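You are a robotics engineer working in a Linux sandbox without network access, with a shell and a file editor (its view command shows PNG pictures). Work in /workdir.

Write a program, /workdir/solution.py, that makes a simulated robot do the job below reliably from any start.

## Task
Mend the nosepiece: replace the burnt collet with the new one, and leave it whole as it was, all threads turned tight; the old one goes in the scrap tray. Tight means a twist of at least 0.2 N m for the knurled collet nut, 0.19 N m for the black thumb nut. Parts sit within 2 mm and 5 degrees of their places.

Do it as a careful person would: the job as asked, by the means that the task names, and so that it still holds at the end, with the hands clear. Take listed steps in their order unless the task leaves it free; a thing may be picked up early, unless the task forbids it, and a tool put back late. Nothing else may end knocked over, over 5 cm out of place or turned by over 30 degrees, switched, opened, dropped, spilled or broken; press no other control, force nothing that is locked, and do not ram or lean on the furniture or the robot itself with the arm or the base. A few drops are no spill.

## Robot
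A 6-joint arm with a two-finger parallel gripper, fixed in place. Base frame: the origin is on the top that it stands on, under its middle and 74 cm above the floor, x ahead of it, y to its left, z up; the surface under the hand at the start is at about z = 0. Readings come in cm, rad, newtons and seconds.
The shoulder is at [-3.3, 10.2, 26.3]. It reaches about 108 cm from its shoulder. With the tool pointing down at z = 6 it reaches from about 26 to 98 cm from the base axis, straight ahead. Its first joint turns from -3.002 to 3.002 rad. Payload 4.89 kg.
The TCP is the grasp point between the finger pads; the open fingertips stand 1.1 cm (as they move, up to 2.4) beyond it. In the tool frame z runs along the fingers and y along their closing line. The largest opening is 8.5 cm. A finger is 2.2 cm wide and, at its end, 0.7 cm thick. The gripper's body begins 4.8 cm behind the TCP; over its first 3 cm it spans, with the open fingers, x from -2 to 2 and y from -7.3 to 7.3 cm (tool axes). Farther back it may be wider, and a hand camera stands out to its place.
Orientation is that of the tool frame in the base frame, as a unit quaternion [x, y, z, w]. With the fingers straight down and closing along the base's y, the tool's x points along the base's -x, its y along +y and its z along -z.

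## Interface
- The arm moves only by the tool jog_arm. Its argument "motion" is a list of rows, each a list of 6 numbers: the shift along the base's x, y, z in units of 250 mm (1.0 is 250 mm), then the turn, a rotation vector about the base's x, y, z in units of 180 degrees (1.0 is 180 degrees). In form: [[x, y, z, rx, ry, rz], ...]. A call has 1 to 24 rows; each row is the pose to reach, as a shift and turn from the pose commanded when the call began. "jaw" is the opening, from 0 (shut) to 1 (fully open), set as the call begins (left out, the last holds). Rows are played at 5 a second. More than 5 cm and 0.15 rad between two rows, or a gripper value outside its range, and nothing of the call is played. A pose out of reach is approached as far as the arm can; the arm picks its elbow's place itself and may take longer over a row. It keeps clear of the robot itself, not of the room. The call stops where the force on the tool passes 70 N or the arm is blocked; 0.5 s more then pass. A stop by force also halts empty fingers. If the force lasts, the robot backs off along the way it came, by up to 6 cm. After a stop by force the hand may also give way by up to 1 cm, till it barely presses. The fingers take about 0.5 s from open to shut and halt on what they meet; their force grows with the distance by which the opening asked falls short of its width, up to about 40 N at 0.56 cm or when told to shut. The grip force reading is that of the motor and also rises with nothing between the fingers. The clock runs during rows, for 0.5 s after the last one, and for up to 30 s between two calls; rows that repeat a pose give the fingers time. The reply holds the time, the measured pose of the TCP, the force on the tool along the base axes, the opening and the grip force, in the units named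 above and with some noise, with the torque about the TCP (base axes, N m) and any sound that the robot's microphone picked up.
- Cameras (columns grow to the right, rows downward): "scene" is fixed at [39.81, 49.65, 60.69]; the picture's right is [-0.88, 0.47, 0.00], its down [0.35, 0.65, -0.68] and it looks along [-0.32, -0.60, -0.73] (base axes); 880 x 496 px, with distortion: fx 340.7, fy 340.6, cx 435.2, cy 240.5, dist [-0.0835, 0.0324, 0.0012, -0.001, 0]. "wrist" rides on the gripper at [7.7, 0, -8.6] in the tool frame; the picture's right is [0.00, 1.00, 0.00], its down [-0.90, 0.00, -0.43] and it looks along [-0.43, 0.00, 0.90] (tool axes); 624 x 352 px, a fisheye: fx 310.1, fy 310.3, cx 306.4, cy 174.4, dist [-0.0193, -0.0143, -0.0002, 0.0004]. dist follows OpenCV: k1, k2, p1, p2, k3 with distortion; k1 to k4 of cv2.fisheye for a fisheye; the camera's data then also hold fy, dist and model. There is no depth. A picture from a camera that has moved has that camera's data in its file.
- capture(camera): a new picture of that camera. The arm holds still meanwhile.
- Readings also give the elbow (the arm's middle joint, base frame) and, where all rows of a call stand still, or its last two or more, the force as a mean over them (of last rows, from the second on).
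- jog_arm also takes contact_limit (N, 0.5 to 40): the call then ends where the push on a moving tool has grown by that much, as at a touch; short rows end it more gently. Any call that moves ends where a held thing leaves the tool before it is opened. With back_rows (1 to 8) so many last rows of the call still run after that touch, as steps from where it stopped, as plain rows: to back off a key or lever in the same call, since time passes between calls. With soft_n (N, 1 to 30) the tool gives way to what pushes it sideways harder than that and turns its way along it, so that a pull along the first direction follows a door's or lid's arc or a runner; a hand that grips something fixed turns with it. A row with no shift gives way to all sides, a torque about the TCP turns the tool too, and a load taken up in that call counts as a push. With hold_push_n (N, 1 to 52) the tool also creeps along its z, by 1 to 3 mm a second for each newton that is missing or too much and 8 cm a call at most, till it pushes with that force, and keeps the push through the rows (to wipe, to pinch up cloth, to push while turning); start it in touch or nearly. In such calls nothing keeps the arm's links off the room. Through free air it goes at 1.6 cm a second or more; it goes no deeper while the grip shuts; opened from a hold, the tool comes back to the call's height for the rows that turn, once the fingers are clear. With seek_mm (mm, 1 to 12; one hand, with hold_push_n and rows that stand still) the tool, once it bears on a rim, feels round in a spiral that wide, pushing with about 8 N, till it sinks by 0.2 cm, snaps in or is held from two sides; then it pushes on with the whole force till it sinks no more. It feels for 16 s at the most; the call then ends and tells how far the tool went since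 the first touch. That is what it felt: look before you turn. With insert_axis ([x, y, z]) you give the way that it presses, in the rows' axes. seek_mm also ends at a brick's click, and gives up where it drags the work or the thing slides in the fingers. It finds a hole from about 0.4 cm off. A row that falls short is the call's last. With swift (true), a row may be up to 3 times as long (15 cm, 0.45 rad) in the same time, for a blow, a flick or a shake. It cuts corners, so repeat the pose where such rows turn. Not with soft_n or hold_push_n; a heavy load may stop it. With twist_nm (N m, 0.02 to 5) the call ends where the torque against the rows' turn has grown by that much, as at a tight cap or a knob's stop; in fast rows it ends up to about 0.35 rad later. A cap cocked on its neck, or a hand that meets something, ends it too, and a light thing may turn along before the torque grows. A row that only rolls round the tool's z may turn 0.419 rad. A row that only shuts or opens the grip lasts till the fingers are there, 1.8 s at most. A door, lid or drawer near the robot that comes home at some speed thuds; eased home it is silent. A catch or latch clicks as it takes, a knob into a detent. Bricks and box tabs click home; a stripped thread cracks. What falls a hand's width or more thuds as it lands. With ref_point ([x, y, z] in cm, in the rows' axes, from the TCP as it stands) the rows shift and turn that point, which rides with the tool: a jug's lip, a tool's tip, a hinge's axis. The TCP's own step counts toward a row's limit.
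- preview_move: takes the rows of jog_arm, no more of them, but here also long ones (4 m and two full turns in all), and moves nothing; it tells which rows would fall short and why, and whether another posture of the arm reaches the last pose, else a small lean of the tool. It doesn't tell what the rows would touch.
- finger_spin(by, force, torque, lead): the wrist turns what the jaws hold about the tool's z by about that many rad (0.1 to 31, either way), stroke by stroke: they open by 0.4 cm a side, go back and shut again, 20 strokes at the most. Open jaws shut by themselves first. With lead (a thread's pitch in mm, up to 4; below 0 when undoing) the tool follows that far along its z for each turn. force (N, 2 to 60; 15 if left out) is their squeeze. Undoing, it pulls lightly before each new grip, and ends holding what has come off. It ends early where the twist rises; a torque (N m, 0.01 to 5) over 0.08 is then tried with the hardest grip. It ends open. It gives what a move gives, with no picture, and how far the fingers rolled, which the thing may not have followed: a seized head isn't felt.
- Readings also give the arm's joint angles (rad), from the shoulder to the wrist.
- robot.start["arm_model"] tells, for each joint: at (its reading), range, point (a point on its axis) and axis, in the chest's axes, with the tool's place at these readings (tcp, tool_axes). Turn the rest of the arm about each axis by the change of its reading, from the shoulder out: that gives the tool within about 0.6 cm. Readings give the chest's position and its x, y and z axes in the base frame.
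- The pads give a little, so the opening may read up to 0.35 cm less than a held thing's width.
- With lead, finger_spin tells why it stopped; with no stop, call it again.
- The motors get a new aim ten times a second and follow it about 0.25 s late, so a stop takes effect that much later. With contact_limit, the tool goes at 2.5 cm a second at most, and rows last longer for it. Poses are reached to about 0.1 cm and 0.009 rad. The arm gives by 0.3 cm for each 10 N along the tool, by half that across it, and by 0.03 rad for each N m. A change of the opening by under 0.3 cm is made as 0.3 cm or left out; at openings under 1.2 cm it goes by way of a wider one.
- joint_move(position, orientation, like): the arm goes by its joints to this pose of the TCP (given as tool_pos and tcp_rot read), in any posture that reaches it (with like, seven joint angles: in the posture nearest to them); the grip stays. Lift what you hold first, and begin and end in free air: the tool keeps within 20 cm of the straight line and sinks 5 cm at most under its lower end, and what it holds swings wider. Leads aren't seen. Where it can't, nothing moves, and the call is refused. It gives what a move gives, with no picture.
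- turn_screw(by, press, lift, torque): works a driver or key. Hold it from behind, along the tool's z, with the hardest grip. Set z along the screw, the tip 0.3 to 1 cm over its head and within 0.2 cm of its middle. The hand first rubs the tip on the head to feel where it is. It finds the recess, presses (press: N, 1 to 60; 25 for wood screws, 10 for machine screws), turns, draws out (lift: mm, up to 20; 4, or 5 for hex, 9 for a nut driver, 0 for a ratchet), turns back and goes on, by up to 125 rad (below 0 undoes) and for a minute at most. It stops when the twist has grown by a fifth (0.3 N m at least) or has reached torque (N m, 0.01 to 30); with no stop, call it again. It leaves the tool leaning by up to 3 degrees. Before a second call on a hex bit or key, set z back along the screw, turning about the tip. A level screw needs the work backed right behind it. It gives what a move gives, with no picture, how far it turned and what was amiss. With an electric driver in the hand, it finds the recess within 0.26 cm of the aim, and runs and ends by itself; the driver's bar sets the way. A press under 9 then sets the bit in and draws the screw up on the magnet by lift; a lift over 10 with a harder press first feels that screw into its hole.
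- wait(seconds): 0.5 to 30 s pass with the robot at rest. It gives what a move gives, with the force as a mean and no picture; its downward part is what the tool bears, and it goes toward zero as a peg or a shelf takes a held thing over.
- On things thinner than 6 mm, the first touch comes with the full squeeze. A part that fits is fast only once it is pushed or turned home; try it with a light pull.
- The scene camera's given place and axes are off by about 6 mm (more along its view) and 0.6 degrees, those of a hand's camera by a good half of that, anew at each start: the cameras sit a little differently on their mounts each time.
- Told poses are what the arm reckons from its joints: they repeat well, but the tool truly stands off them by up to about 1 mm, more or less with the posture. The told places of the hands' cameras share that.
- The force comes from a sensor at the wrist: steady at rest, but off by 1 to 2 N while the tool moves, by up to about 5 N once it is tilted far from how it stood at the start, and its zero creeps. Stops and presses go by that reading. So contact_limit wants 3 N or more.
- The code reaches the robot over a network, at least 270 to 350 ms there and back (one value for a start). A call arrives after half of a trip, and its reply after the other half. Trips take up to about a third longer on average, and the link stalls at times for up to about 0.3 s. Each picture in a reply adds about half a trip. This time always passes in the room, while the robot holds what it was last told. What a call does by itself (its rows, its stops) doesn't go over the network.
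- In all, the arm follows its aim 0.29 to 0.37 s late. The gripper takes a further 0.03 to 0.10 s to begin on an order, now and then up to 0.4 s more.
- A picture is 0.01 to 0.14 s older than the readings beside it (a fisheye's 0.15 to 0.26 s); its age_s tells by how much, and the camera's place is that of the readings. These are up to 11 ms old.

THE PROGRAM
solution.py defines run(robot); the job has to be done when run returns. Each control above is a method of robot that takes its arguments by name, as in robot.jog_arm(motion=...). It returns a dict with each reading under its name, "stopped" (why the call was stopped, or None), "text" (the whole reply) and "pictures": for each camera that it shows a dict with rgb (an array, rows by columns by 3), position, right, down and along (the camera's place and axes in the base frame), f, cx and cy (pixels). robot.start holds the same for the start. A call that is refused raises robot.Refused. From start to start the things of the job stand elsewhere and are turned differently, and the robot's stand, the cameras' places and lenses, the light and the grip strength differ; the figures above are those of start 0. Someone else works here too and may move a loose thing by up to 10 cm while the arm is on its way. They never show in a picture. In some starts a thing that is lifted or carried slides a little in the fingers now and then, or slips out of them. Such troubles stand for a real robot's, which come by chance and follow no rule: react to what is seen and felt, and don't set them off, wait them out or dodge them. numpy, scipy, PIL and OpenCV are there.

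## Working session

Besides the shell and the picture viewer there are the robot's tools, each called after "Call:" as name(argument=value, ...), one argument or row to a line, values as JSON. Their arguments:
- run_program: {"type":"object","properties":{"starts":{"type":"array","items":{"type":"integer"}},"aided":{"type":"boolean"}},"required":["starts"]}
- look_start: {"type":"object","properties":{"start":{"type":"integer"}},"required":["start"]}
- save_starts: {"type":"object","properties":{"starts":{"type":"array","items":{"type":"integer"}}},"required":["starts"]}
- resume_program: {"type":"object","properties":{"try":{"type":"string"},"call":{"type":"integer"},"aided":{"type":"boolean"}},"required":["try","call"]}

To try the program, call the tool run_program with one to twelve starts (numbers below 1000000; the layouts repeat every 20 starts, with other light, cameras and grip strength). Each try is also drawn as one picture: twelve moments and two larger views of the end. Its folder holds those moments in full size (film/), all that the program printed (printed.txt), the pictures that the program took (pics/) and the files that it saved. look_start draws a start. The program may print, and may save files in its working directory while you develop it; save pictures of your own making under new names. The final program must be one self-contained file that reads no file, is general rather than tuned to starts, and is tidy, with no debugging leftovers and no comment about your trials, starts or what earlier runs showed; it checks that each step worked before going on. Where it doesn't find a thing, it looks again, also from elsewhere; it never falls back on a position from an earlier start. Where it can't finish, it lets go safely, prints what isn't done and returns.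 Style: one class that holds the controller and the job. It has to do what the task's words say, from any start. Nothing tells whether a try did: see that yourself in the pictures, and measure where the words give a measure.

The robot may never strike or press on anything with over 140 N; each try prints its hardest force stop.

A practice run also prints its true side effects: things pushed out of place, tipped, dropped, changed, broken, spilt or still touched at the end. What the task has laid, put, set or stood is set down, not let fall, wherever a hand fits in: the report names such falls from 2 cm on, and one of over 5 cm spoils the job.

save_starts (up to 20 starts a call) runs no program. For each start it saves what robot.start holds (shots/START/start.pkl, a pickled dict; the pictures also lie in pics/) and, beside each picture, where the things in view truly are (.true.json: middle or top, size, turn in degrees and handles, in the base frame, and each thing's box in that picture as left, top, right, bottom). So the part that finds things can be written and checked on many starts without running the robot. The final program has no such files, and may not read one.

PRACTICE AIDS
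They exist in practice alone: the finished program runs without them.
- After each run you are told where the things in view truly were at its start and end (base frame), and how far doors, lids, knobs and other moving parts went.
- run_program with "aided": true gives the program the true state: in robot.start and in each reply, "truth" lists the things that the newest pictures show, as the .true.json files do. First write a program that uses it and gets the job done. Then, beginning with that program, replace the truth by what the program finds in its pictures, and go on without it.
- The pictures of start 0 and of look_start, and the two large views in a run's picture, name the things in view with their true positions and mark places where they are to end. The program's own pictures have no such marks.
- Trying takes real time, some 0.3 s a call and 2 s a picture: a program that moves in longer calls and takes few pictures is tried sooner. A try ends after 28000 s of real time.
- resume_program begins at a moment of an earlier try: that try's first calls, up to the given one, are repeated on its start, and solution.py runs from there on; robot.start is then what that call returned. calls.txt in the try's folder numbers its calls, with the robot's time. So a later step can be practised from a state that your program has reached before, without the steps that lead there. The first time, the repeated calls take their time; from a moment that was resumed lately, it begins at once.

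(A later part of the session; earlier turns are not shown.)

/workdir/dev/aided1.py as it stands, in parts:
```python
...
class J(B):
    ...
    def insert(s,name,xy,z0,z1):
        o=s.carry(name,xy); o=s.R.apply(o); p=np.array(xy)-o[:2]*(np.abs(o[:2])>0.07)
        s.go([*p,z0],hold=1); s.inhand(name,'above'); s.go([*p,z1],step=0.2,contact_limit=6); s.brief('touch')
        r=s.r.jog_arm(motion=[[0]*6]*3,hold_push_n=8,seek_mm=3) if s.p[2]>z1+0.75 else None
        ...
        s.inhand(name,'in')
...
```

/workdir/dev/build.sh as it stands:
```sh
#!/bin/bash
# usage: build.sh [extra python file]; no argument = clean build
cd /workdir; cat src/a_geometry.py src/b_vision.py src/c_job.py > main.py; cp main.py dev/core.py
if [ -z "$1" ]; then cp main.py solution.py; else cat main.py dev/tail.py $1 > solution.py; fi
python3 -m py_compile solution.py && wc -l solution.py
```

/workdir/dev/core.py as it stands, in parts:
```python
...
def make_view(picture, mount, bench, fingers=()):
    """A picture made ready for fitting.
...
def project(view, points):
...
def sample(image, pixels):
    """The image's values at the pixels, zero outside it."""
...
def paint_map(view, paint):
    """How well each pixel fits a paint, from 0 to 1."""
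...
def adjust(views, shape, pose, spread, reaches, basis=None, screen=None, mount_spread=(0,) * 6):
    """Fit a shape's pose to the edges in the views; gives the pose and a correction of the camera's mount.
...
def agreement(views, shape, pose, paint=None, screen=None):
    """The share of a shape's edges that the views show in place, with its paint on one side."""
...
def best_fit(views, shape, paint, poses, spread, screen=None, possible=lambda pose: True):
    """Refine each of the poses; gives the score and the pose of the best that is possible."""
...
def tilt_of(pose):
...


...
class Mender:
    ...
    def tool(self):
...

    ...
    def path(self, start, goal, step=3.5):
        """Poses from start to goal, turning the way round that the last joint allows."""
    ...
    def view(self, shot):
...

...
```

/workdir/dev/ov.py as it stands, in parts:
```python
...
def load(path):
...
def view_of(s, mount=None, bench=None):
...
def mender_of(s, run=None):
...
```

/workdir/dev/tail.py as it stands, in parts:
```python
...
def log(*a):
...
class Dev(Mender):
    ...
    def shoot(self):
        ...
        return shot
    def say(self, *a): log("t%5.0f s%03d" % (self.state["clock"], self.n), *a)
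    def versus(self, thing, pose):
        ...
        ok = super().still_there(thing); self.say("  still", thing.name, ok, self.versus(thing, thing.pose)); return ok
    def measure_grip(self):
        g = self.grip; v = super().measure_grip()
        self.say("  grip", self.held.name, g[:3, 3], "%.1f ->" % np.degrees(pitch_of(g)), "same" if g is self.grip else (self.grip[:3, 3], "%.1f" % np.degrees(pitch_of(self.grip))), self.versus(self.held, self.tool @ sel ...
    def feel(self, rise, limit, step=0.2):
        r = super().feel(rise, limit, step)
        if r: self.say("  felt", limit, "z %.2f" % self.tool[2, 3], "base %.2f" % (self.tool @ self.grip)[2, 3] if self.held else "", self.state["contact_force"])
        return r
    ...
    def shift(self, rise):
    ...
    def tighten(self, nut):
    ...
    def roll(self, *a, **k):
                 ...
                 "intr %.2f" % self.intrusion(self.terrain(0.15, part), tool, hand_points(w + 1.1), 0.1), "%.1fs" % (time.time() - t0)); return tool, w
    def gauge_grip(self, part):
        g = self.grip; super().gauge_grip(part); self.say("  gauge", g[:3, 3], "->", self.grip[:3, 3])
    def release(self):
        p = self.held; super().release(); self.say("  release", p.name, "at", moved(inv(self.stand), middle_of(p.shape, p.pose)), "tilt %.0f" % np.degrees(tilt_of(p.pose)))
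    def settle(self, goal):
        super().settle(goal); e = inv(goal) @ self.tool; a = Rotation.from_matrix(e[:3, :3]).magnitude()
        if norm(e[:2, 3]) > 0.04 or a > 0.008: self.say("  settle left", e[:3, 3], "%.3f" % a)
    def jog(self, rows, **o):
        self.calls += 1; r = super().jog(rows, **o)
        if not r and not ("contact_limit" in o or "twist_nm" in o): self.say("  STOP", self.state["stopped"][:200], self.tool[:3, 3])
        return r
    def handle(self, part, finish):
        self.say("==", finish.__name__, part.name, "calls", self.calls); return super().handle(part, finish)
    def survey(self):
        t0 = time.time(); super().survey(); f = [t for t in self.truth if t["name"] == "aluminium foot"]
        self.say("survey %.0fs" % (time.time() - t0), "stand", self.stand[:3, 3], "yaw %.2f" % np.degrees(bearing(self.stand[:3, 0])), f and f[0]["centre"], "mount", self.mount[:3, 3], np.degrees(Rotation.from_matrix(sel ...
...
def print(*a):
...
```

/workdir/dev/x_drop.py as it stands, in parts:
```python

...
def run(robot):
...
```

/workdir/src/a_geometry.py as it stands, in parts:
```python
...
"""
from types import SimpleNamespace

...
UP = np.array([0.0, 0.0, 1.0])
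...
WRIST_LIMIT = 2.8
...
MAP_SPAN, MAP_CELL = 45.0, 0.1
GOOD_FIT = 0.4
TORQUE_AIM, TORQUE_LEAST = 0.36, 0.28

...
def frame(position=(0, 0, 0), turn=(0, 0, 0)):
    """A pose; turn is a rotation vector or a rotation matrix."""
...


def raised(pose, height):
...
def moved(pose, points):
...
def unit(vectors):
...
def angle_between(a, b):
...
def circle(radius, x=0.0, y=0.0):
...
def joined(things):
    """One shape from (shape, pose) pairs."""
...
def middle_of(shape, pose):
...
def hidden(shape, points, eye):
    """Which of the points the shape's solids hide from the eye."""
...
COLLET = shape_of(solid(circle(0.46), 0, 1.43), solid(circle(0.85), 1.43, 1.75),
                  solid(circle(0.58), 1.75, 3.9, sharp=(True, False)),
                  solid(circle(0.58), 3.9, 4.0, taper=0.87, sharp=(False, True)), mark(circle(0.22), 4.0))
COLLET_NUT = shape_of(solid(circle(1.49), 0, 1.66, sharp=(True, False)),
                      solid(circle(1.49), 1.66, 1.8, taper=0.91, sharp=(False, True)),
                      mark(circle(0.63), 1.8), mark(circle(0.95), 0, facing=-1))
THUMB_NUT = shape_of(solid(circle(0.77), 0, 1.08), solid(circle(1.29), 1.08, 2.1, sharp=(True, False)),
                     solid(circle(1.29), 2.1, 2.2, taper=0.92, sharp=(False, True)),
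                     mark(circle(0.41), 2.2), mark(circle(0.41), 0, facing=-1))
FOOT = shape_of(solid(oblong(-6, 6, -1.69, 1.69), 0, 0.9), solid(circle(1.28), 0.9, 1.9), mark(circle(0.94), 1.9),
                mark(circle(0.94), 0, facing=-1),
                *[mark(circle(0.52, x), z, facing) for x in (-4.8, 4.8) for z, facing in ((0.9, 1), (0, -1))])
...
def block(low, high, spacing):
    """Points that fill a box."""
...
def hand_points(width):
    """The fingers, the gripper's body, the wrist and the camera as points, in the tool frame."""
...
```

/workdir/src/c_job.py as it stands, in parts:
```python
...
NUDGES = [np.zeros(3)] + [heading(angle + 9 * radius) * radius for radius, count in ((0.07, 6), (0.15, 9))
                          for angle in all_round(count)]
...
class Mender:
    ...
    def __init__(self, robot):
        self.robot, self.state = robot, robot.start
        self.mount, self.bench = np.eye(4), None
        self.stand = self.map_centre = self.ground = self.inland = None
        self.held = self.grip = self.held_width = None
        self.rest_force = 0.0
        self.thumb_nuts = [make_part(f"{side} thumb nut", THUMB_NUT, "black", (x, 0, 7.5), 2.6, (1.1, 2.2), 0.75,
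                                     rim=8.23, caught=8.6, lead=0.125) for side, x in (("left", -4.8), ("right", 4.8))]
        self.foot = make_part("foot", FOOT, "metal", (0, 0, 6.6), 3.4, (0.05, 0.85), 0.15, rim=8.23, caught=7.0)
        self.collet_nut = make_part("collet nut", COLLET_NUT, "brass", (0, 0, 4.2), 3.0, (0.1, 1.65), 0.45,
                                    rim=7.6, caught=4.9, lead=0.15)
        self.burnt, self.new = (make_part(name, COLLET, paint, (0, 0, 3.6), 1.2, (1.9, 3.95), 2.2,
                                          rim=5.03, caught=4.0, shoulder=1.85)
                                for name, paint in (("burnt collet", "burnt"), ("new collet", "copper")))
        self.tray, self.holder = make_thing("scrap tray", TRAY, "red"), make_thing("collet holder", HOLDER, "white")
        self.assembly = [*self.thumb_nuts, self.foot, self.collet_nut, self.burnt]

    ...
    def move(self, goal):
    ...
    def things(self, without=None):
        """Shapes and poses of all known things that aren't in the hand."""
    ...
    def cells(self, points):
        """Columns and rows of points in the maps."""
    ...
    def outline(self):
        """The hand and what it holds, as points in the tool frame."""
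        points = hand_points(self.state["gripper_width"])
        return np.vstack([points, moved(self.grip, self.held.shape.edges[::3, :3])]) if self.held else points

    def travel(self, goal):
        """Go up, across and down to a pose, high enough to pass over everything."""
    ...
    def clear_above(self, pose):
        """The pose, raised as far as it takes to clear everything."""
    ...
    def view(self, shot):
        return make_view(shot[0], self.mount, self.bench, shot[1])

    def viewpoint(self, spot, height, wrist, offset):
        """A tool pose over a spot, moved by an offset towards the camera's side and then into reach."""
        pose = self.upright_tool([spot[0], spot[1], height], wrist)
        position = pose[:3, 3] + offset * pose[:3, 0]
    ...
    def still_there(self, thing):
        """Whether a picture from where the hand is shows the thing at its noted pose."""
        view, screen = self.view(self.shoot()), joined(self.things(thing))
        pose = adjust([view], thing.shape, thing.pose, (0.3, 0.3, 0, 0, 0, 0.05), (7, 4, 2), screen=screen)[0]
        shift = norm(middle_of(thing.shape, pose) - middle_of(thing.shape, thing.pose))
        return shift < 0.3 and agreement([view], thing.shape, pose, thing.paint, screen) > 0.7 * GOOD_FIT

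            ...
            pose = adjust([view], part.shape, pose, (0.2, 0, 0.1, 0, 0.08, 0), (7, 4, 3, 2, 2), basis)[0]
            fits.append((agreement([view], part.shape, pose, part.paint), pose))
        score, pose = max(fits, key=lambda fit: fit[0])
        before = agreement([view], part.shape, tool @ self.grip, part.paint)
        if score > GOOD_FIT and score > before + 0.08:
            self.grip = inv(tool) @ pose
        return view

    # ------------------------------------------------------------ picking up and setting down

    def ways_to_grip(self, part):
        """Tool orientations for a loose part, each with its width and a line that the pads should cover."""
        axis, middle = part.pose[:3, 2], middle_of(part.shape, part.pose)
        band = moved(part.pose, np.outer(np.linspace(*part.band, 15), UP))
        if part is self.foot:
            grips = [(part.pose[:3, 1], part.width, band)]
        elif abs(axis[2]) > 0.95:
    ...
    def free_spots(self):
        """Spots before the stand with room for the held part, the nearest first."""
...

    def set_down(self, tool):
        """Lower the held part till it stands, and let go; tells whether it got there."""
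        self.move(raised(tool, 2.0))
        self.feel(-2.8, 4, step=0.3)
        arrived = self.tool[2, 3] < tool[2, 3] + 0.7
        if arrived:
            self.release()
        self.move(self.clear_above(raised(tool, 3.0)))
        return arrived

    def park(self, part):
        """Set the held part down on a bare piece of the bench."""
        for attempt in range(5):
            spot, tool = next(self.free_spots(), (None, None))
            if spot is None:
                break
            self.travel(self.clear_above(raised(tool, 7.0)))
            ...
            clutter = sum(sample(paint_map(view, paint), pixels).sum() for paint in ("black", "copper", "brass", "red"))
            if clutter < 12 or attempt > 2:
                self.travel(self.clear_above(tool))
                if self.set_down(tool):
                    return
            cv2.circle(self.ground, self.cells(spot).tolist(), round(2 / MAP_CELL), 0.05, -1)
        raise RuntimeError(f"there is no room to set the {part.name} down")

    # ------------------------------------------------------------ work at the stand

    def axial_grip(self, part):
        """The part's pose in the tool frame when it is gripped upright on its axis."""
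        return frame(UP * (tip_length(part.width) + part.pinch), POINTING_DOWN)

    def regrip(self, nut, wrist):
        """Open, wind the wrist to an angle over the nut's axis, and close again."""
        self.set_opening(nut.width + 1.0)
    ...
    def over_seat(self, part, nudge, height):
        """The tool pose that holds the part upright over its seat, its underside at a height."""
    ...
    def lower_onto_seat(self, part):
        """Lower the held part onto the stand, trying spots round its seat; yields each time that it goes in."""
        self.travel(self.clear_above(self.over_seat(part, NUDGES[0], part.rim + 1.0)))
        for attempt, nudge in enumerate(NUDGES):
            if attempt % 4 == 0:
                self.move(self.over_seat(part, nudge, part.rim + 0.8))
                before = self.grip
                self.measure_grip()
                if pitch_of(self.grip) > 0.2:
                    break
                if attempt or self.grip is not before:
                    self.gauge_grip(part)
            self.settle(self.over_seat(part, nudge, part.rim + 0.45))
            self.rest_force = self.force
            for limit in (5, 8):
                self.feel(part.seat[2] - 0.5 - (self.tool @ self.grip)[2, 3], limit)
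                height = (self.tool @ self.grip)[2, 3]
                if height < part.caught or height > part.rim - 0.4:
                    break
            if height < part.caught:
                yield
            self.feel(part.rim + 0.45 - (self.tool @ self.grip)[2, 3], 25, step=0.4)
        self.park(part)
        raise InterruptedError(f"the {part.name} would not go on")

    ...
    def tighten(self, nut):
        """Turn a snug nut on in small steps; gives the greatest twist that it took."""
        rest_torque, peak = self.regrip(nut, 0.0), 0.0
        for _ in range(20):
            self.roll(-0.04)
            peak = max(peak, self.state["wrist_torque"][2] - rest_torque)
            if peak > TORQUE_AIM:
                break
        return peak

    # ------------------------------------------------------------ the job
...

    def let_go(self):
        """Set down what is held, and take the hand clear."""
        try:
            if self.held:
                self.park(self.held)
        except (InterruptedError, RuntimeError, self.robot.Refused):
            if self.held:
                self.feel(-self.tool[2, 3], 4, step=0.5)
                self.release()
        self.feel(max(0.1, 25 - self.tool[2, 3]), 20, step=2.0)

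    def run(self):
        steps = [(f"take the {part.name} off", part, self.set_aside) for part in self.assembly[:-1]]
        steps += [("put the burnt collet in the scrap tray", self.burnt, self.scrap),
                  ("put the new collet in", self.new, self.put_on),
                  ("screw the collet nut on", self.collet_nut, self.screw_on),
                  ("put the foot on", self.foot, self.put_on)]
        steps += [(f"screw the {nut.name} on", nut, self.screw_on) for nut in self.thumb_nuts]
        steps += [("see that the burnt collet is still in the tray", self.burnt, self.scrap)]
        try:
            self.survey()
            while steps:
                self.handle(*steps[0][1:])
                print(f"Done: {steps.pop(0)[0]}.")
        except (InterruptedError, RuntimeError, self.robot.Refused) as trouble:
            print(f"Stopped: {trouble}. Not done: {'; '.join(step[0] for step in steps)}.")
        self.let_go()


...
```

View /workdir/viz/g.png

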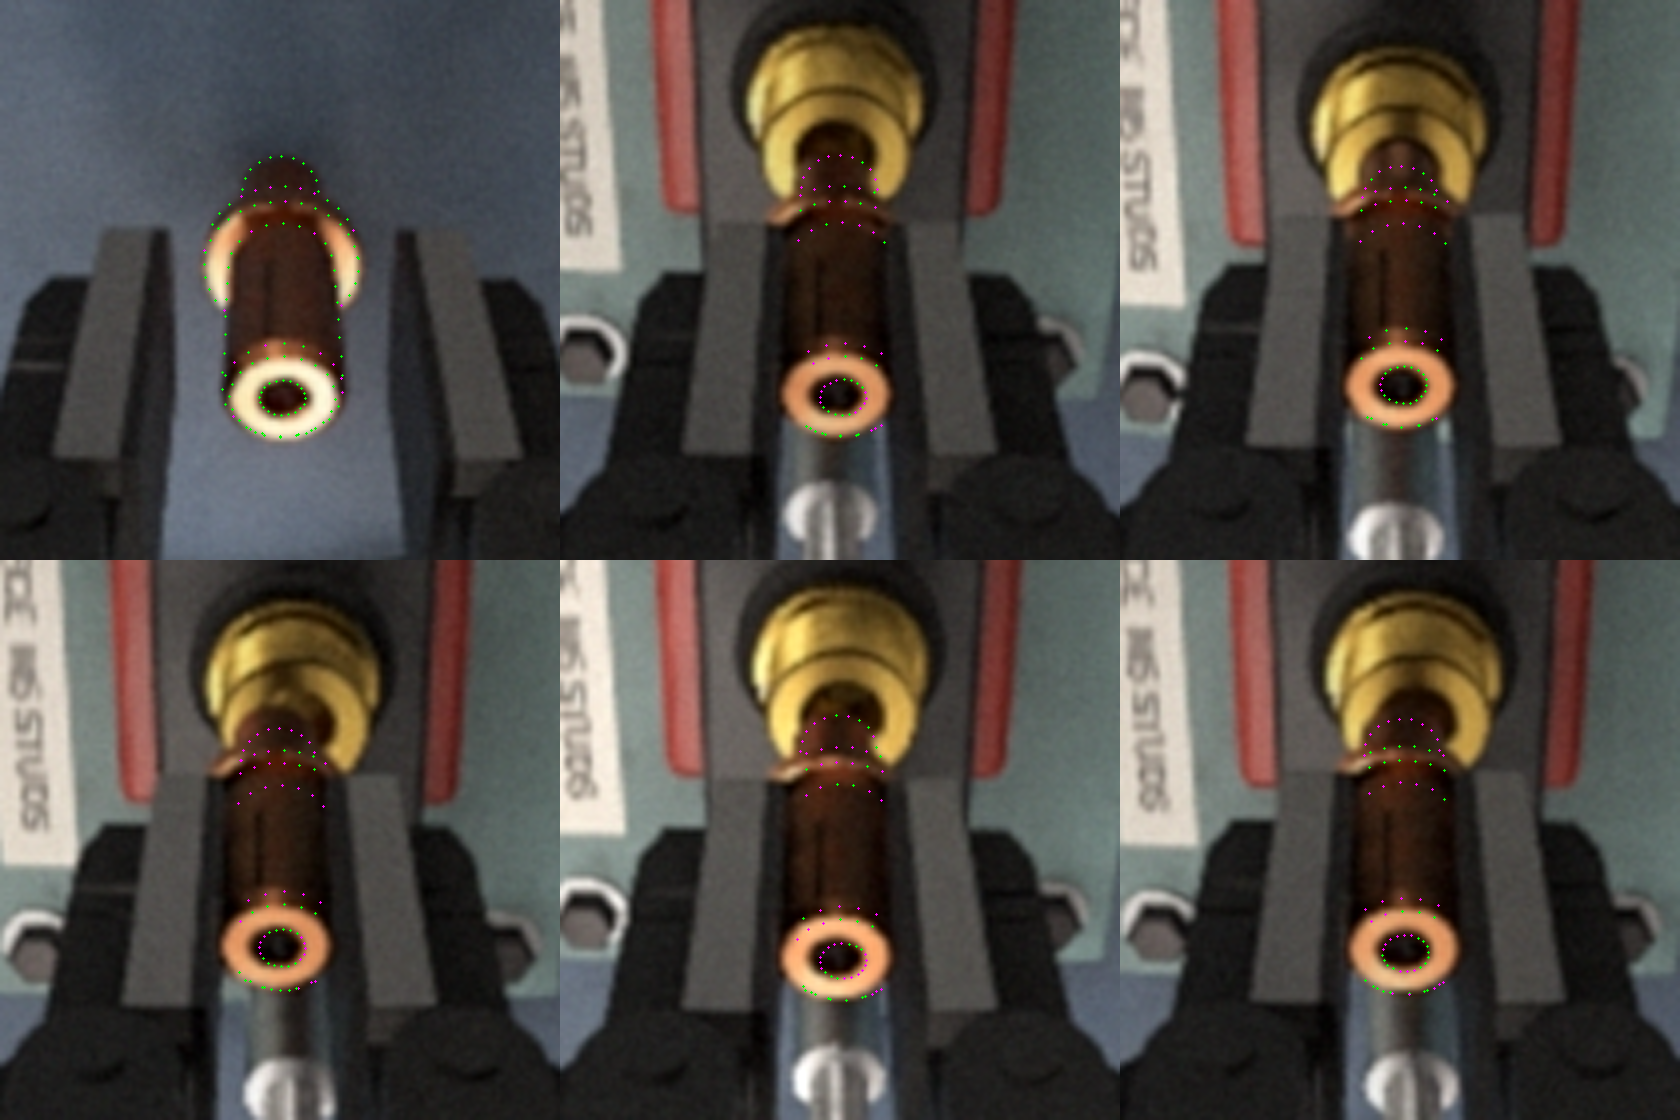

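```bash
cd /workdir && grep -n "seek" -r dev/*.py runs/*/calls.txt | cut -c1-220 | head -10; cat > /tmp/v3.py <<'E'
import sys; sys.path.insert(0,'/workdir/dev')
from ov import *
np.set_printoptions(precision=2, suppress=True, linewidth=200)
NAMES = {"left thumb nut": "black thumb nut", "right thumb nut": "black thumb nut", "foot": "aluminium foot", "collet nut": "knurled collet nut",
         "burnt collet": "burnt collet", "new collet": "new collet"}
SH={"left thumb nut":THUMB_NUT,"right thumb nut":THUMB_NUT,"foot":FOOT,"collet nut":COLLET_NUT,"burnt collet":COLLET,"new collet":COLLET}
rows=[]
for f in sorted(glob.glob('runs/01[2-7]_*/s*.pkl')):
    s=load(f)
    if not s.get('held'): continue
    sh=SH[s['held']]; m=middle_of(sh,s['tool']@s['grip'])
    c=[t for t in s['truth'] if t['name']==NAMES[s['held']]]
    if not c: continue
    t=min(c,key=lambda t:norm(np.array(t['centre'])-m))
    d=s['tool'][:3,:3].T@(np.array(t['centre'])-m)
    rows.append((f,s['held'],s['who'][2],d,t.get('tilt'),np.degrees(tilt_of(s['tool']@s['grip']))))
print(len(rows))
for r in rows:
    if norm(r[3])>0.27 or abs(r[4]-r[5])>2.5: print(r[0][5:],r[1],r[2],r[3],r[4],round(r[5]))
print(t)
E
python3 /tmp/v3.py
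```

```text
dev/aided1.py:132:        r=s.r.jog_arm(motion=[[0]*6]*3,hold_push_n=8,seek_mm=3) if s.p[2]>z1+0.75 else None
dev/aided1.py:133:        if r: s.last=r; s.sync(); s.brief('seek'); print(r['text'][-300:])
244
013_start4/s011.pkl right thumb nut park [-0.02  0.    0.4 ] 0 0
017_start13/s033.pkl new collet lower_onto_seat [0.15 0.   0.04] 4 0
017_start13/s034.pkl new collet lower_onto_seat [0.17 0.06 0.02] 5 0
017_start13/s035.pkl new collet lower_onto_seat [ 0.15 -0.02  0.06] 5 1
017_start13/s036.pkl new collet park [ 0.25 -0.03  0.04] 8 0
017_start13/s044.pkl new collet lower_onto_seat [ 0.15  0.06 -0.01] 4 0
017_start13/s045.pkl new collet lower_onto_seat [0.34 0.08 0.07] 8 0
017_start3/s018.pkl left thumb nut park [-0.05  0.07  1.05] 1 0
017_start3/s019.pkl left thumb nut park [-0.02  0.07  1.01] 1 0
017_start3/s020.pkl left thumb nut park [-0.02 -0.05  1.  ] 1 0
017_start3/s021.pkl left thumb nut park [-0.04 -0.01  1.  ] 1 0
017_start3/s022.pkl left thumb nut park [-0.06  0.02  1.01] 1 0
017_start3/s023.pkl left thumb nut park [-0.02  0.01  1.03] 1 0
017_start3/s024.pkl left thumb nut park [0.01 0.03 1.  ] 1 0
017_start3/s025.pkl left thumb nut park [-0.06 -0.01  1.06] 1 0
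017_start3/s026.pkl left thumb nut park [-0.01  0.01  0.98] 1 0
017_start3/s027.pkl left thumb nut park [-0.05  0.02  0.96] 1 0
{'name': 'black thumb nut', 'centre': [70.2, -9.9, 10.1], 'size': [2.6, 2.6, 2.2], 'yaw': -55.0, 'tilt': 1, 'foot_top_z': [9.0, 11.3]}
```

```bash
cd /workdir && cat > /tmp/v4.py <<'E'
import sys,time; sys.path.insert(0,'/workdir/dev')
from ov import *
np.set_printoptions(precision=2, suppress=True, linewidth=200)
NAMES = {"left thumb nut": "black thumb nut", "right thumb nut": "black thumb nut", "foot": "aluminium foot", "collet nut": "knurled collet nut",
         "burnt collet": "burnt collet", "new collet": "new collet"}
out=[]
for f in sorted(glob.glob('runs/01[3-7]_*/s*.pkl')):
    s=load(f)
    if not s.get('held'): continue
    m=mender_of(s); part=m.held; tool=s['tool']; pose=tool@s['grip']; view=view_of(s)
    mid=middle_of(part.shape,pose)
    c=[t for t in s['truth'] if t['name']==NAMES[s['held']]]
    if not c: continue
    t=min(c,key=lambda t:norm(np.array(t['centre'])-mid))
    d=np.array(t['centre'])-mid
    res=[]
    for fake in (0.0,0.5,1.2):
        p0=raised(pose,fake)
        fits=[]
        for slide in np.arange(0,2.0,0.25):
            p=adjust([view],part.shape,raised(p0,-slide),(0.08,0.08,0.08,0,0,0),(6,4,2,2))[0]
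            fits.append((agreement([view],part.shape,p,part.paint),p))
        sc,p=max(fits,key=lambda x:x[0])
        sight=unit(mid-view.pose[:3,3])
        slide=np.linalg.lstsq(np.c_[-UP,sight,tool[:3,1]],p[:3,3]-p0[:3,3],rcond=None)[0][0]
        res+= [sc,slide-fake+d[2],(p0[2,3]-p[2,3])-fake+d[2]]
    out.append((f[5:],s['held'],s['who'][2],round(float(np.degrees(angle_between(tool[:3,2],-UP)))),np.array(res)))
pickle.dump(out,open('/tmp/o4.pkl','wb'))
R=np.array([o[4] for o in out])
print(len(R)); print(np.percentile(R,[0,2,10,50,90,98,100],axis=0))
for o in out:
    if o[4][0]<0.36 or abs(o[4][[2,5,8]]).max()>0.4: print(*o)
E
time python3 /tmp/v4.py
```

```text
244
[[ 0.25 -0.36 -0.19  0.4  -0.36 -0.26  0.41 -0.35 -0.24]
 [ 0.45 -0.24 -0.15  0.45 -0.24 -0.21  0.45 -0.24 -0.23]
 [ 0.51 -0.17 -0.11  0.51 -0.18 -0.16  0.51 -0.18 -0.17]
 [ 0.63 -0.04 -0.03  0.63 -0.04 -0.04  0.63 -0.04 -0.04]
 [ 0.71  0.07  0.05  0.71  0.07  0.04  0.71  0.07  0.05]
 [ 0.74  0.14  0.12  0.74  0.12  0.12  0.73  0.12  0.1 ]
 [ 0.78  0.22  0.44  0.78  0.22  0.21  0.78  0.22  0.24]]
017_start13/s036.pkl new collet park 8 [ 0.25  0.22  0.44  0.4  -0.19 -0.23  0.41 -0.19 -0.19]
real	0m43.369s
user	0m42.466s
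sys	0m0.981s
```

```bash
cd /workdir && cat > /tmp/c.py <<'E'
import sys,glob,re
for f in sorted(glob.glob(sys.argv[1]+'/log.txt')):
    cur=None; out=[]
    for l in open(f):
        m=re.search(r'== (put_on|screw_on) (.*) calls',l)
        if m: cur=[m.group(2)[:6]]; out.append(cur); continue
        if '== ' in l: cur=None
        if cur is not None:
            m=re.search(r'felt ([58]) z \S+ base (\S+)',l)
            if m: cur.append(m.group(2))
            if 'free? True' in l: cur.append('FREE')
            if 'Trying' in l: cur.append('AGAIN')
    print(f[5:-8],' | '.join(' '.join(c[:14]) for c in out))
E
python3 /tmp/c.py 'runs/01[67]_*'
```

```text
016_start12 new co 3.63 | collet 4.66 | foot 7.95 6.63 | left t 8.15 | right  AGAIN 8.17
016_start2 new co 3.67 | collet 4.66 | foot 6.64 | left t 8.15 | right  8.20
016_start4 new co 4.89 4.92 3.66 | collet 6.18 4.68 | foot 6.64 | left t 8.18 | right  8.18
016_start6 new co 4.86 4.85 5.01 3.64 | collet 6.38 6.33 6.28 6.28 6.31 6.28 4.67 | foot 6.60 | left t 8.11 | right  8.15
017_start1 new co 3.63 | collet 4.65 | foot 6.62 | left t AGAIN 8.19 | right  8.23
017_start10 new co 4.87 4.88 3.65 | collet 4.68 | foot 6.54 | left t 8.23 | right  8.21
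017_start11 new co 4.81 4.99 4.81 3.57 | collet 6.19 4.61 | foot 6.51 | left t 8.17 | right  8.14
017_start13 new co 5.00 5.00 5.01 5.00 5.01 5.01 5.00 4.98 4.99 5.01 5.01 5.01 5.05 | collet 4.65 | foot 6.61 | left t 8.20 | right  8.18
017_start14 new co 3.66 | collet 4.80 | foot 6.61 | left t 8.20 | right  8.16
017_start15 new co 3.58 | collet 4.62 | foot 6.54 | left t 8.20 | right  8.16
017_start16 new co 3.67 | collet 4.66 | foot 6.59 | left t 8.20 | right  8.16
017_start17 new co 3.66 | collet AGAIN 4.67 | foot 6.65 | left t 8.22 | right  8.15
017_start3 
017_start5 new co 3.68 | collet 4.68 | foot AGAIN AGAIN 6.67 | left t 8.21 | right  AGAIN 8.22
017_start7 new co 3.62 | collet 4.67 | foot AGAIN 6.61 | left t 8.18 | right  8.19
017_start8 new co 3.67 | collet 4.75 | foot 6.61 | left t 8.18 | right  8.22
```

```bash
cd /workdir && python3 - <<'E'
import re
p='src/c_job.py'; s=open(p).read()
a=s.index('    def measure_grip(self):'); b=s.index('    # ------------------------------------------------------------ picking up')
s=s[:a]+'''    def measure_slide(self):
        """See how far the held part has slid down between the fingers, and note its new grip."""
        part, pose = self.held, self.tool @ self.grip
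        starts = [raised(pose, -slide) for slide in np.arange(0, 2.0, 0.25)]
        score, seen = best_fit([self.look()], part.shape, part.paint, starts, (0.08, 0.08, 0.08, 0, 0, 0))
        slide = pose[2, 3] - seen[2, 3]
        if score < GOOD_FIT or slide < 0.25:
            return 0.0
        self.grip = inv(self.tool) @ raised(pose, -slide)
        return slide

'''+s[b:]
s=s.replace('''        return make_view(shot[0], self.mount, self.bench, shot[1])
''','''        return make_view(shot[0], self.mount, self.bench, shot[1])

    def look(self):
        return self.view(self.shoot())
''')
s=s.replace("view, screen = self.view(self.shoot()), joined(self.things(thing))","view, screen = self.look(), joined(self.things(thing))")
a=s.index('    def set_down(self, tool):'); b=s.index('    # ------------------------------------------------------------ work at the stand')
s=s[:a]+'''    def looks_bare(self, spot):
        """Whether a picture shows none of the loose things' colours round a spot under the held part."""
        view, patch = self.look(), spot + block((-3, -3, 0), (3, 3, 0), 0.4)[::2]
        screen = joined([(self.held.shape, self.tool @ self.grip)])
        pixels = project(view, patch[~hidden(screen, patch, view.pose[:3, 3])])
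        return sum(sample(paint_map(view, paint), pixels).sum() for paint in ("black", "copper", "brass", "red")) < 12

    def set_down(self, tool):
        """From high over a tool pose, lower the held part till it stands, and let go; tells whether it got there."""
        tool = raised(tool, self.measure_slide())
        self.move(raised(tool, 2.5))
        self.feel(-3.3, 4, step=0.3)
        arrived = self.tool[2, 3] < tool[2, 3] + 0.7
        if arrived:
            self.release()
        self.move(self.clear_above(raised(tool, 3.0)))
        return arrived

    def park(self, part):
        """Set the held part down on a bare piece of the bench."""
        for attempt in range(7):
            spot, tool = next(self.free_spots(), (None, None))
            if spot is None:
                break
            self.travel(self.clear_above(raised(tool, 7.0)))
            if (attempt > 2 or self.looks_bare(spot)) and self.set_down(tool):
                return
            cv2.circle(self.ground, self.cells(spot).tolist(), round(2 / MAP_CELL), 0.05, -1)
        raise RuntimeError(f"there is no room to set the {part.name} down")

'''+s[b:]
a=s.index('    def gauge_grip(self, part):'); b=s.index('            self.settle(self.over_seat(part, nudge, part.rim + 0.45))')
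s=s[:a]+'''    def gauge_grip(self, part):
        """Touch the held part on the stand's rim to tell how far it stands out of the fingers."""
        tool = self.over_seat(part, NUDGES[0], part.rim + 0.8)
        self.move(frame(0.75 * tool[:3, 1]) @ tool)
        if self.feel(-1.5, 4):
            self.grip = raised(self.grip, (self.tool @ self.grip)[2, 3] - part.rim)
        self.move(raised(self.tool, 0.8))

    def lower_onto_seat(self, part):
        """Lower the held part onto the stand, trying spots round its seat; yields each time that it goes in."""
        self.travel(self.clear_above(self.over_seat(part, NUDGES[0], part.rim + 2.5)))
        for attempt, nudge in enumerate(NUDGES):
            if attempt % 4 == 0 and self.measure_slide():
                self.gauge_grip(part)
'''+s[b:]
s=s.replace('''        rest_torque, peak = self.regrip(nut, 0.0), 0.0
        for _ in range(20):
            self.roll(-0.04)
            peak = max(peak, self.state["wrist_torque"][2] - rest_torque)
            if peak > TORQUE_AIM:
                break
        return peak
''','''        rest_torque, twists = self.regrip(nut, 0.0), [0.0, 0.0]
        while len(twists) < 30 and np.mean(twists[-2:]) < TORQUE_AIM:
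            self.roll(-0.04)
            twists.append(self.state["wrist_torque"][2] - rest_torque)
        return np.convolve(twists, np.ones(3) / 3).max()
''')
s=s.replace('gives the greatest twist that it took."""','gives the greatest twist that it took over three of them."""')
s=s.replace('''        self.release()
        torque = 0.0
        for _ in range(12):
            self.regrip(nut, -WRIST_LIMIT)
            if not self.roll(self.wrist - WRIST_LIMIT, nut.lead, twist_nm=0.12):
                torque = self.tighten(nut)
                if torque > TORQUE_LEAST:
                    break
''','''        self.release()
        self.shift((nut.pose @ inv(self.axial_grip(nut)))[2, 3] - self.tool[2, 3])
        torque = 0.0
        for _ in range(12):
            self.regrip(nut, -WRIST_LIMIT)
            if not self.roll(self.wrist - WRIST_LIMIT, nut.lead, twist_nm=0.12):
                torque = max(torque, self.tighten(nut))
                if torque > TORQUE_SURE:
                    break
''')
open(p,'w').write(s)
p='src/a_geometry.py'; s=open(p).read()
s=s.replace("TORQUE_AIM, TORQUE_LEAST = 0.36, 0.28","TORQUE_AIM, TORQUE_SURE, TORQUE_LEAST = 0.35, 0.28, 0.23")
open(p,'w').write(s)
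p='dev/tail.py'; s=open(p).read()
a=s.index('    def measure_grip(self):'); b=s.index('    def feel(')
s=s[:a]+'''    def measure_slide(self):
        r = super().measure_slide()
        self.say("  slide", self.held.name, "%.2f" % r, self.versus(self.held, self.tool @ self.grip)); return r
'''+s[b:]
open(p,'w').write(s)
E
dev/build.sh dev/x_drop.py
```

```text
1406 solution.py
```

```bash
cd /workdir && python3 - <<'E'
p='src/c_job.py'; s=open(p).read()
s=s.replace('''        """The hand and what it holds, as points in the tool frame."""
        points = hand_points(self.state["gripper_width"])
        return np.vstack([points, moved(self.grip, self.held.shape.edges[::3, :3])]) if self.held else points
''','''        """The hand and what it holds, with room for that to slide, as points in the tool frame."""
        points = [hand_points(self.state["gripper_width"])]
        if self.held:
            points += [moved(raised(self.grip, slide), self.held.shape.edges[::3, :3]) for slide in (0.0, 1.2)]
        return np.vstack(points)
''')
a=s.index('    def let_go(self):'); b=s.index('    def run(self):')
s=s[:a]+'''    def let_go(self):
        """Set down what is held, on a bare spot or else right below, and take the hand clear."""
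        with suppress(*self.troubles):
            if self.held:
                self.park(self.held)
        with suppress(*self.troubles):
            if self.held:
                self.feel(-self.tool[2, 3], 4, step=0.5)
                self.release()
        with suppress(*self.troubles):
            self.feel(max(0.1, 25 - self.tool[2, 3]), 20, step=2.0)

'''+s[b:]
s=s.replace("        except (InterruptedError, RuntimeError, self.robot.Refused) as trouble:","        except self.troubles as trouble:")
s=s.replace("        self.robot, self.state = robot, robot.start\n","        self.robot, self.state = robot, robot.start\n        self.troubles = (InterruptedError, RuntimeError, robot.Refused)\n")
open(p,'w').write(s)
p='src/a_geometry.py'; s=open(p).read()
s=s.replace("from types import SimpleNamespace","from contextlib import suppress\nfrom types import SimpleNamespace")
open(p,'w').write(s)
E
dev/build.sh dev/x_drop.py
```

```text
1411 solution.py
```

Call:
run_program(
  starts=[0,3,9,13,18,19],
  aided=true,
)

```text
start 0: the program ran to its end; ended at 484 s after 213 calls; force stops 0; side effects: gun thumb1 on the floor; picture: runs/018_start0/film.png
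truly, at the start (base frame, cm): new collet middle [73.3, 19.8, 2.0], turned 127.0 degrees; aluminium foot middle [75.0, 10.0, 7.6], turned -180.0 degrees; knurled collet nut middle [75.0, 10.0, 5.1], turned -180.0 degrees; black thumb nut middle [79.8, 10.0, 8.6], turned -180.0 degrees; black thumb nut middle [70.2, 10.0, 8.6], turned -180.0 degrees; gun scrap top [51.2, -3.4, 0.4], turned -152.0 degrees
truly, at the end (base frame, cm): new collet middle [73.3, 19.8, 2.0], turned 127.0 degrees; aluminium foot middle [75.0, 10.0, 7.6], turned 180.0 degrees; knurled collet nut middle [75.0, 10.0, 5.1], turned -180.0 degrees; black thumb nut middle [84.6, 21.7, 1.1], turned 145.0 degrees; gun scrap top [51.2, -3.4, 0.4], turned -152.0 degrees; scrap tray middle [51.2, -3.4, 1.5], turned -152.0 degrees; white collet holder middle [55.0, 12.0, 1.1], turned 180.0 degrees; pencil middle [51.0, -32.0, 0.4], turned -168.0 degrees; two-way radio middle [28.0, -29.0, 9.3], turned -168.0 degrees
Trying again: dropped right thumb nut.
Stopped: the right thumb nut is nowhere to be seen. Not done: take the right thumb nut off; take the foot off; take the collet nut off; put the burnt collet in the scrap tray; put the new collet in; screw the collet nut on; put the foot on; screw the left thumb nut on; screw the right thumb nut on; see that the burnt collet is still in the tray.

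start 3: the program ran to its end; ended at 1672 s after 781 calls; force stops 0; side effects: gun thumb0 on the floor; gun collet old was dropped, not set down; picture: runs/018_start3/film.png
truly, at the start (base frame, cm): new collet middle [75.3, 15.3, 2.0], turned -63.0 degrees; aluminium foot middle [75.0, 5.0, 7.6], turned -180.0 degrees; knurled collet nut middle [75.0, 5.0, 5.1], turned -180.0 degrees; black thumb nut middle [79.8, 5.0, 8.6], turned -180.0 degrees; black thumb nut middle [70.2, 5.0, 8.6], turned -180.0 degrees; gun scrap top [58.2, -14.5, 0.4], turned -165.0 degrees; white collet holder middle [55.0, 7.0, 1.1], turned 180.0 degrees
truly, at the end (base frame, cm): new collet middle [75.0, 5.0, 5.6], turned -64.0 degrees; aluminium foot middle [75.0, 5.0, 7.6], turned -180.0 degrees; knurled collet nut middle [75.0, 5.0, 5.1], turned -5.0 degrees; black thumb nut middle [65.5, 16.7, 1.1], turned -58.0 degrees; burnt collet middle [60.3, -12.3, 2.4], turned 154.0 degrees; gun scrap top [58.2, -14.5, 0.4], turned -165.0 degrees; white collet holder middle [55.0, 7.0, 1.1], turned 180.0 degrees; scrap tray middle [58.2, -14.5, 1.5], turned -165.0 degrees; leaflet middle [96.5, -20.5, 13.3], turned 165.0 degrees
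Trying again: dropped left thumb nut.
Trying again: dropped right thumb nut.
Trying again: dropped burnt collet.
Trying again: the collet nut slipped out of the fingers.
Trying again: dropped collet nut.
Trying again: dropped collet nut.
Trying again: the collet nut has moved.
Trying again: dropped foot.
Trying again: the left thumb nut slipped out of the fingers.
Stopped: the left thumb nut is nowhere to be seen. Not done: screw the left thumb nut on; screw the right thumb nut on; see that the burnt collet is still in the tray.

start 9: the program ran to its end; ended at 1580 s after 698 calls; force stops 0; side effects: none; picture: runs/018_start9/film.png
truly, at the start (base frame, cm): new collet middle [68.1, 16.1, 2.0], turned -130.0 degrees; aluminium foot middle [75.0, 0.0, 7.6], turned -180.0 degrees; knurled collet nut middle [75.0, 0.0, 5.1], turned -180.0 degrees; black thumb nut middle [79.8, 0.0, 8.6], turned -180.0 degrees; black thumb nut middle [70.2, 0.0, 8.6], turned -180.0 degrees; gun scrap top [50.0, -9.3, 0.4], turned -178.0 degrees; white collet holder middle [55.0, 2.0, 1.1], turned -180.0 degrees; scrap tray middle [50.0, -9.3, 1.5], turned -178.0 degrees
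truly, at the end (base frame, cm): aluminium foot middle [75.0, 0.0, 7.6], turned -180.0 degrees; knurled collet nut middle [75.0, 0.0, 5.1], turned 2.0 degrees; black thumb nut middle [100.2, -3.9, 1.2], turned -47.0 degrees; black thumb nut middle [75.8, 13.1, 1.1], turned 154.0 degrees; burnt collet middle [50.3, -9.5, 2.4], turned 150.0 degrees; gun scrap top [50.0, -9.3, 0.4], turned -178.0 degrees; leaflet middle [95.5, -23.1, 13.3], turned -177.0 degrees
Trying again: dropped left thumb nut.
Trying again: dropped foot.
Trying again: dropped foot.
Trying again: dropped foot.
Trying again: the left thumb nut has moved.
Trying again: the arm was stopped: stopped in row 10: the arm was blocked; the commanded pose is now the measured one.
Trying again: the arm was stopped: stopped in row 10: the arm was blocked (forearm on something outside); the commanded pose is now the measured one.
Trying again: the arm was stopped: stopped in row 10: the arm was blocked (forearm on something outside); the commanded pose is now the measured one.
Trying again: the arm was stopped: stopped in row 10: the arm was blocked (forearm on something outside); the commanded pose is now the measured one.
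Trying again: the arm was stopped: stopped in row 10: the arm was blocked (forearm on something outside); the commanded pose is now the measured one.
Trying again: the arm was stopped: stopped in row 10: the arm was blocked (forearm on something outside); the commanded pose is now the measured one.
Trying again: the arm was stopped: stopped in row 11: the arm was blocked (forearm on something outside); the commanded pose is now the measured one.
Trying again: the arm was stopped: stopped in row 10: the arm was blocked (forearm on something outside); the commanded pose is now the measured one.
Trying again: the arm was stopped: stopped in row 10: the arm was blocked (forearm on something outside); the commanded pose is now the measured one.
Trying again: the arm was stopped: stopped in row 10: the arm was blocked; the commanded pose is now the measured one.
Trying again: the arm was stopped: stopped in row 10: the arm was blocked; the commanded pose is now the measured one.
Stopped: the left thumb nut could not be handled. Not done: screw the left thumb nut on; screw the right thumb nut on; see that the burnt collet is still in the tray.

start 13: the program ran to its end; ended at 1805 s after 864 calls; force stops 0; side effects: none; picture: runs/018_start13/film.png
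truly, at the start (base frame, cm): new collet middle [65.8, -0.2, 2.0], turned 90.0 degrees; aluminium foot middle [80.0, -5.0, 7.6], turned 0.0 degrees; knurled collet nut middle [80.0, -5.0, 5.1], turned 0.0 degrees; black thumb nut middle [75.2, -5.0, 8.6], turned 0.0 degrees; black thumb nut middle [84.8, -5.0, 8.6], turned 0.0 degrees; gun scrap top [95.7, 8.8, 0.4], turned -7.0 degrees; leaflet middle [60.8, 19.1, 13.3], turned -8.0 degrees
truly, at the end (base frame, cm): new collet middle [96.7, -18.3, 2.0], turned -61.0 degrees; aluminium foot middle [72.0, -18.3, 1.0], turned -30.0 degrees; knurled collet nut middle [83.4, -22.2, 0.9], turned 47.0 degrees; black thumb nut middle [61.0, -9.7, 1.1], turned 114.0 degrees; black thumb nut middle [89.5, -17.0, 1.1], turned -39.0 degrees; burnt collet middle [95.7, 8.7, 2.4], turned -5.0 degrees; gun scrap top [95.7, 8.8, 0.4], turned -7.0 degrees; white collet holder middle [100.0, -7.0, 1.1], turned 0.0 degrees; scrap tray middle [95.7, 8.8, 1.5], turned -7.0 degrees
Trying again: dropped left thumb nut.
Trying again: dropped collet nut.
Trying again: dropped collet nut.
Trying again: dropped collet nut.
Trying again: dropped new collet.
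Trying again: dropped new collet.
Trying again: dropped new collet.
Stopped: the new collet could not be set upright. Not done: put the new collet in; screw the collet nut on; put the foot on; screw the left thumb nut on; screw the right thumb nut on; see that the burnt collet is still in the tray.

start 18: the program ran to its end; ended at 1322 s after 637 calls; force stops 0; side effects: none; picture: runs/018_start18/film.png
truly, at the start (base frame, cm): new collet middle [66.4, 19.3, 2.0], turned 167.0 degrees; aluminium foot middle [75.0, 0.0, 7.6], turned -180.0 degrees; knurled collet nut middle [75.0, 0.0, 5.1], turned -180.0 degrees; black thumb nut middle [79.8, 0.0, 8.6], turned -180.0 degrees; black thumb nut middle [70.2, 0.0, 8.6], turned -180.0 degrees; gun scrap top [52.0, -14.3, 0.4], turned -163.0 degrees; white collet holder middle [55.0, 2.0, 1.1], turned 180.0 degrees
truly, at the end (base frame, cm): aluminium foot middle [75.0, 0.1, 7.5], turned 180.0 degrees; knurled collet nut middle [75.0, 0.0, 5.1], turned -7.0 degrees; black thumb nut middle [79.8, 0.0, 8.6], turned 165.0 degrees; black thumb nut middle [70.2, 0.0, 8.6], turned 178.0 degrees; burnt collet middle [52.1, -14.5, 2.4], turned 150.0 degrees; gun scrap top [52.0, -14.3, 0.4], turned -163.0 degrees; scrap tray middle [52.0, -14.3, 1.5], turned -163.0 degrees; white collet holder middle [55.0, 2.0, 1.1], turned 180.0 degrees; pencil middle [51.0, -42.0, 0.4], turned -168.0 degrees; leaflet middle [84.0, -23.3, 13.3], turned 165.0 degrees; two-way radio middle [28.0, -39.0, 9.3], turned -168.0 degrees
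Trying again: dropped foot.

start 19: the program ran to its end; ended at 645 s after 292 calls; force stops 0; side effects: none; picture: runs/018_start19/film.png
truly, at the start (base frame, cm): new collet middle [81.8, 25.7, 2.0], turned 18.0 degrees; aluminium foot middle [75.0, 10.0, 7.6], turned -180.0 degrees; knurled collet nut middle [75.0, 10.0, 5.1], turned -180.0 degrees; black thumb nut middle [79.8, 10.0, 8.6], turned -180.0 degrees; black thumb nut middle [70.2, 10.0, 8.6], turned -180.0 degrees; gun scrap top [51.1, -1.3, 0.4], turned 154.0 degrees
truly, at the end (base frame, cm): new collet middle [81.8, 25.7, 2.0], turned 18.0 degrees; aluminium foot middle [75.0, 10.0, 7.6], turned -180.0 degrees; knurled collet nut middle [75.0, 10.0, 5.1], turned -180.0 degrees; black thumb nut middle [88.8, 19.0, 1.1], turned -140.0 degrees; burnt collet middle [75.0, 10.0, 5.6], turned -180.0 degrees; gun scrap top [51.1, -1.3, 0.4], turned 154.0 degrees; white collet holder middle [55.0, 12.0, 1.1], turned -180.0 degrees; scrap tray middle [51.1, -1.3, 1.5], turned 154.0 degrees
Trying again: dropped left thumb nut.
Trying again: dropped right thumb nut.
Stopped: the right thumb nut is nowhere to be seen. Not done: take the right thumb nut off; take the foot off; take the collet nut off; put the burnt collet in the scrap tray; put the new collet in; screw the collet nut on; put the foot on; screw the left thumb nut on; screw the right thumb nut on; see that the burnt collet is still in the tray.
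```

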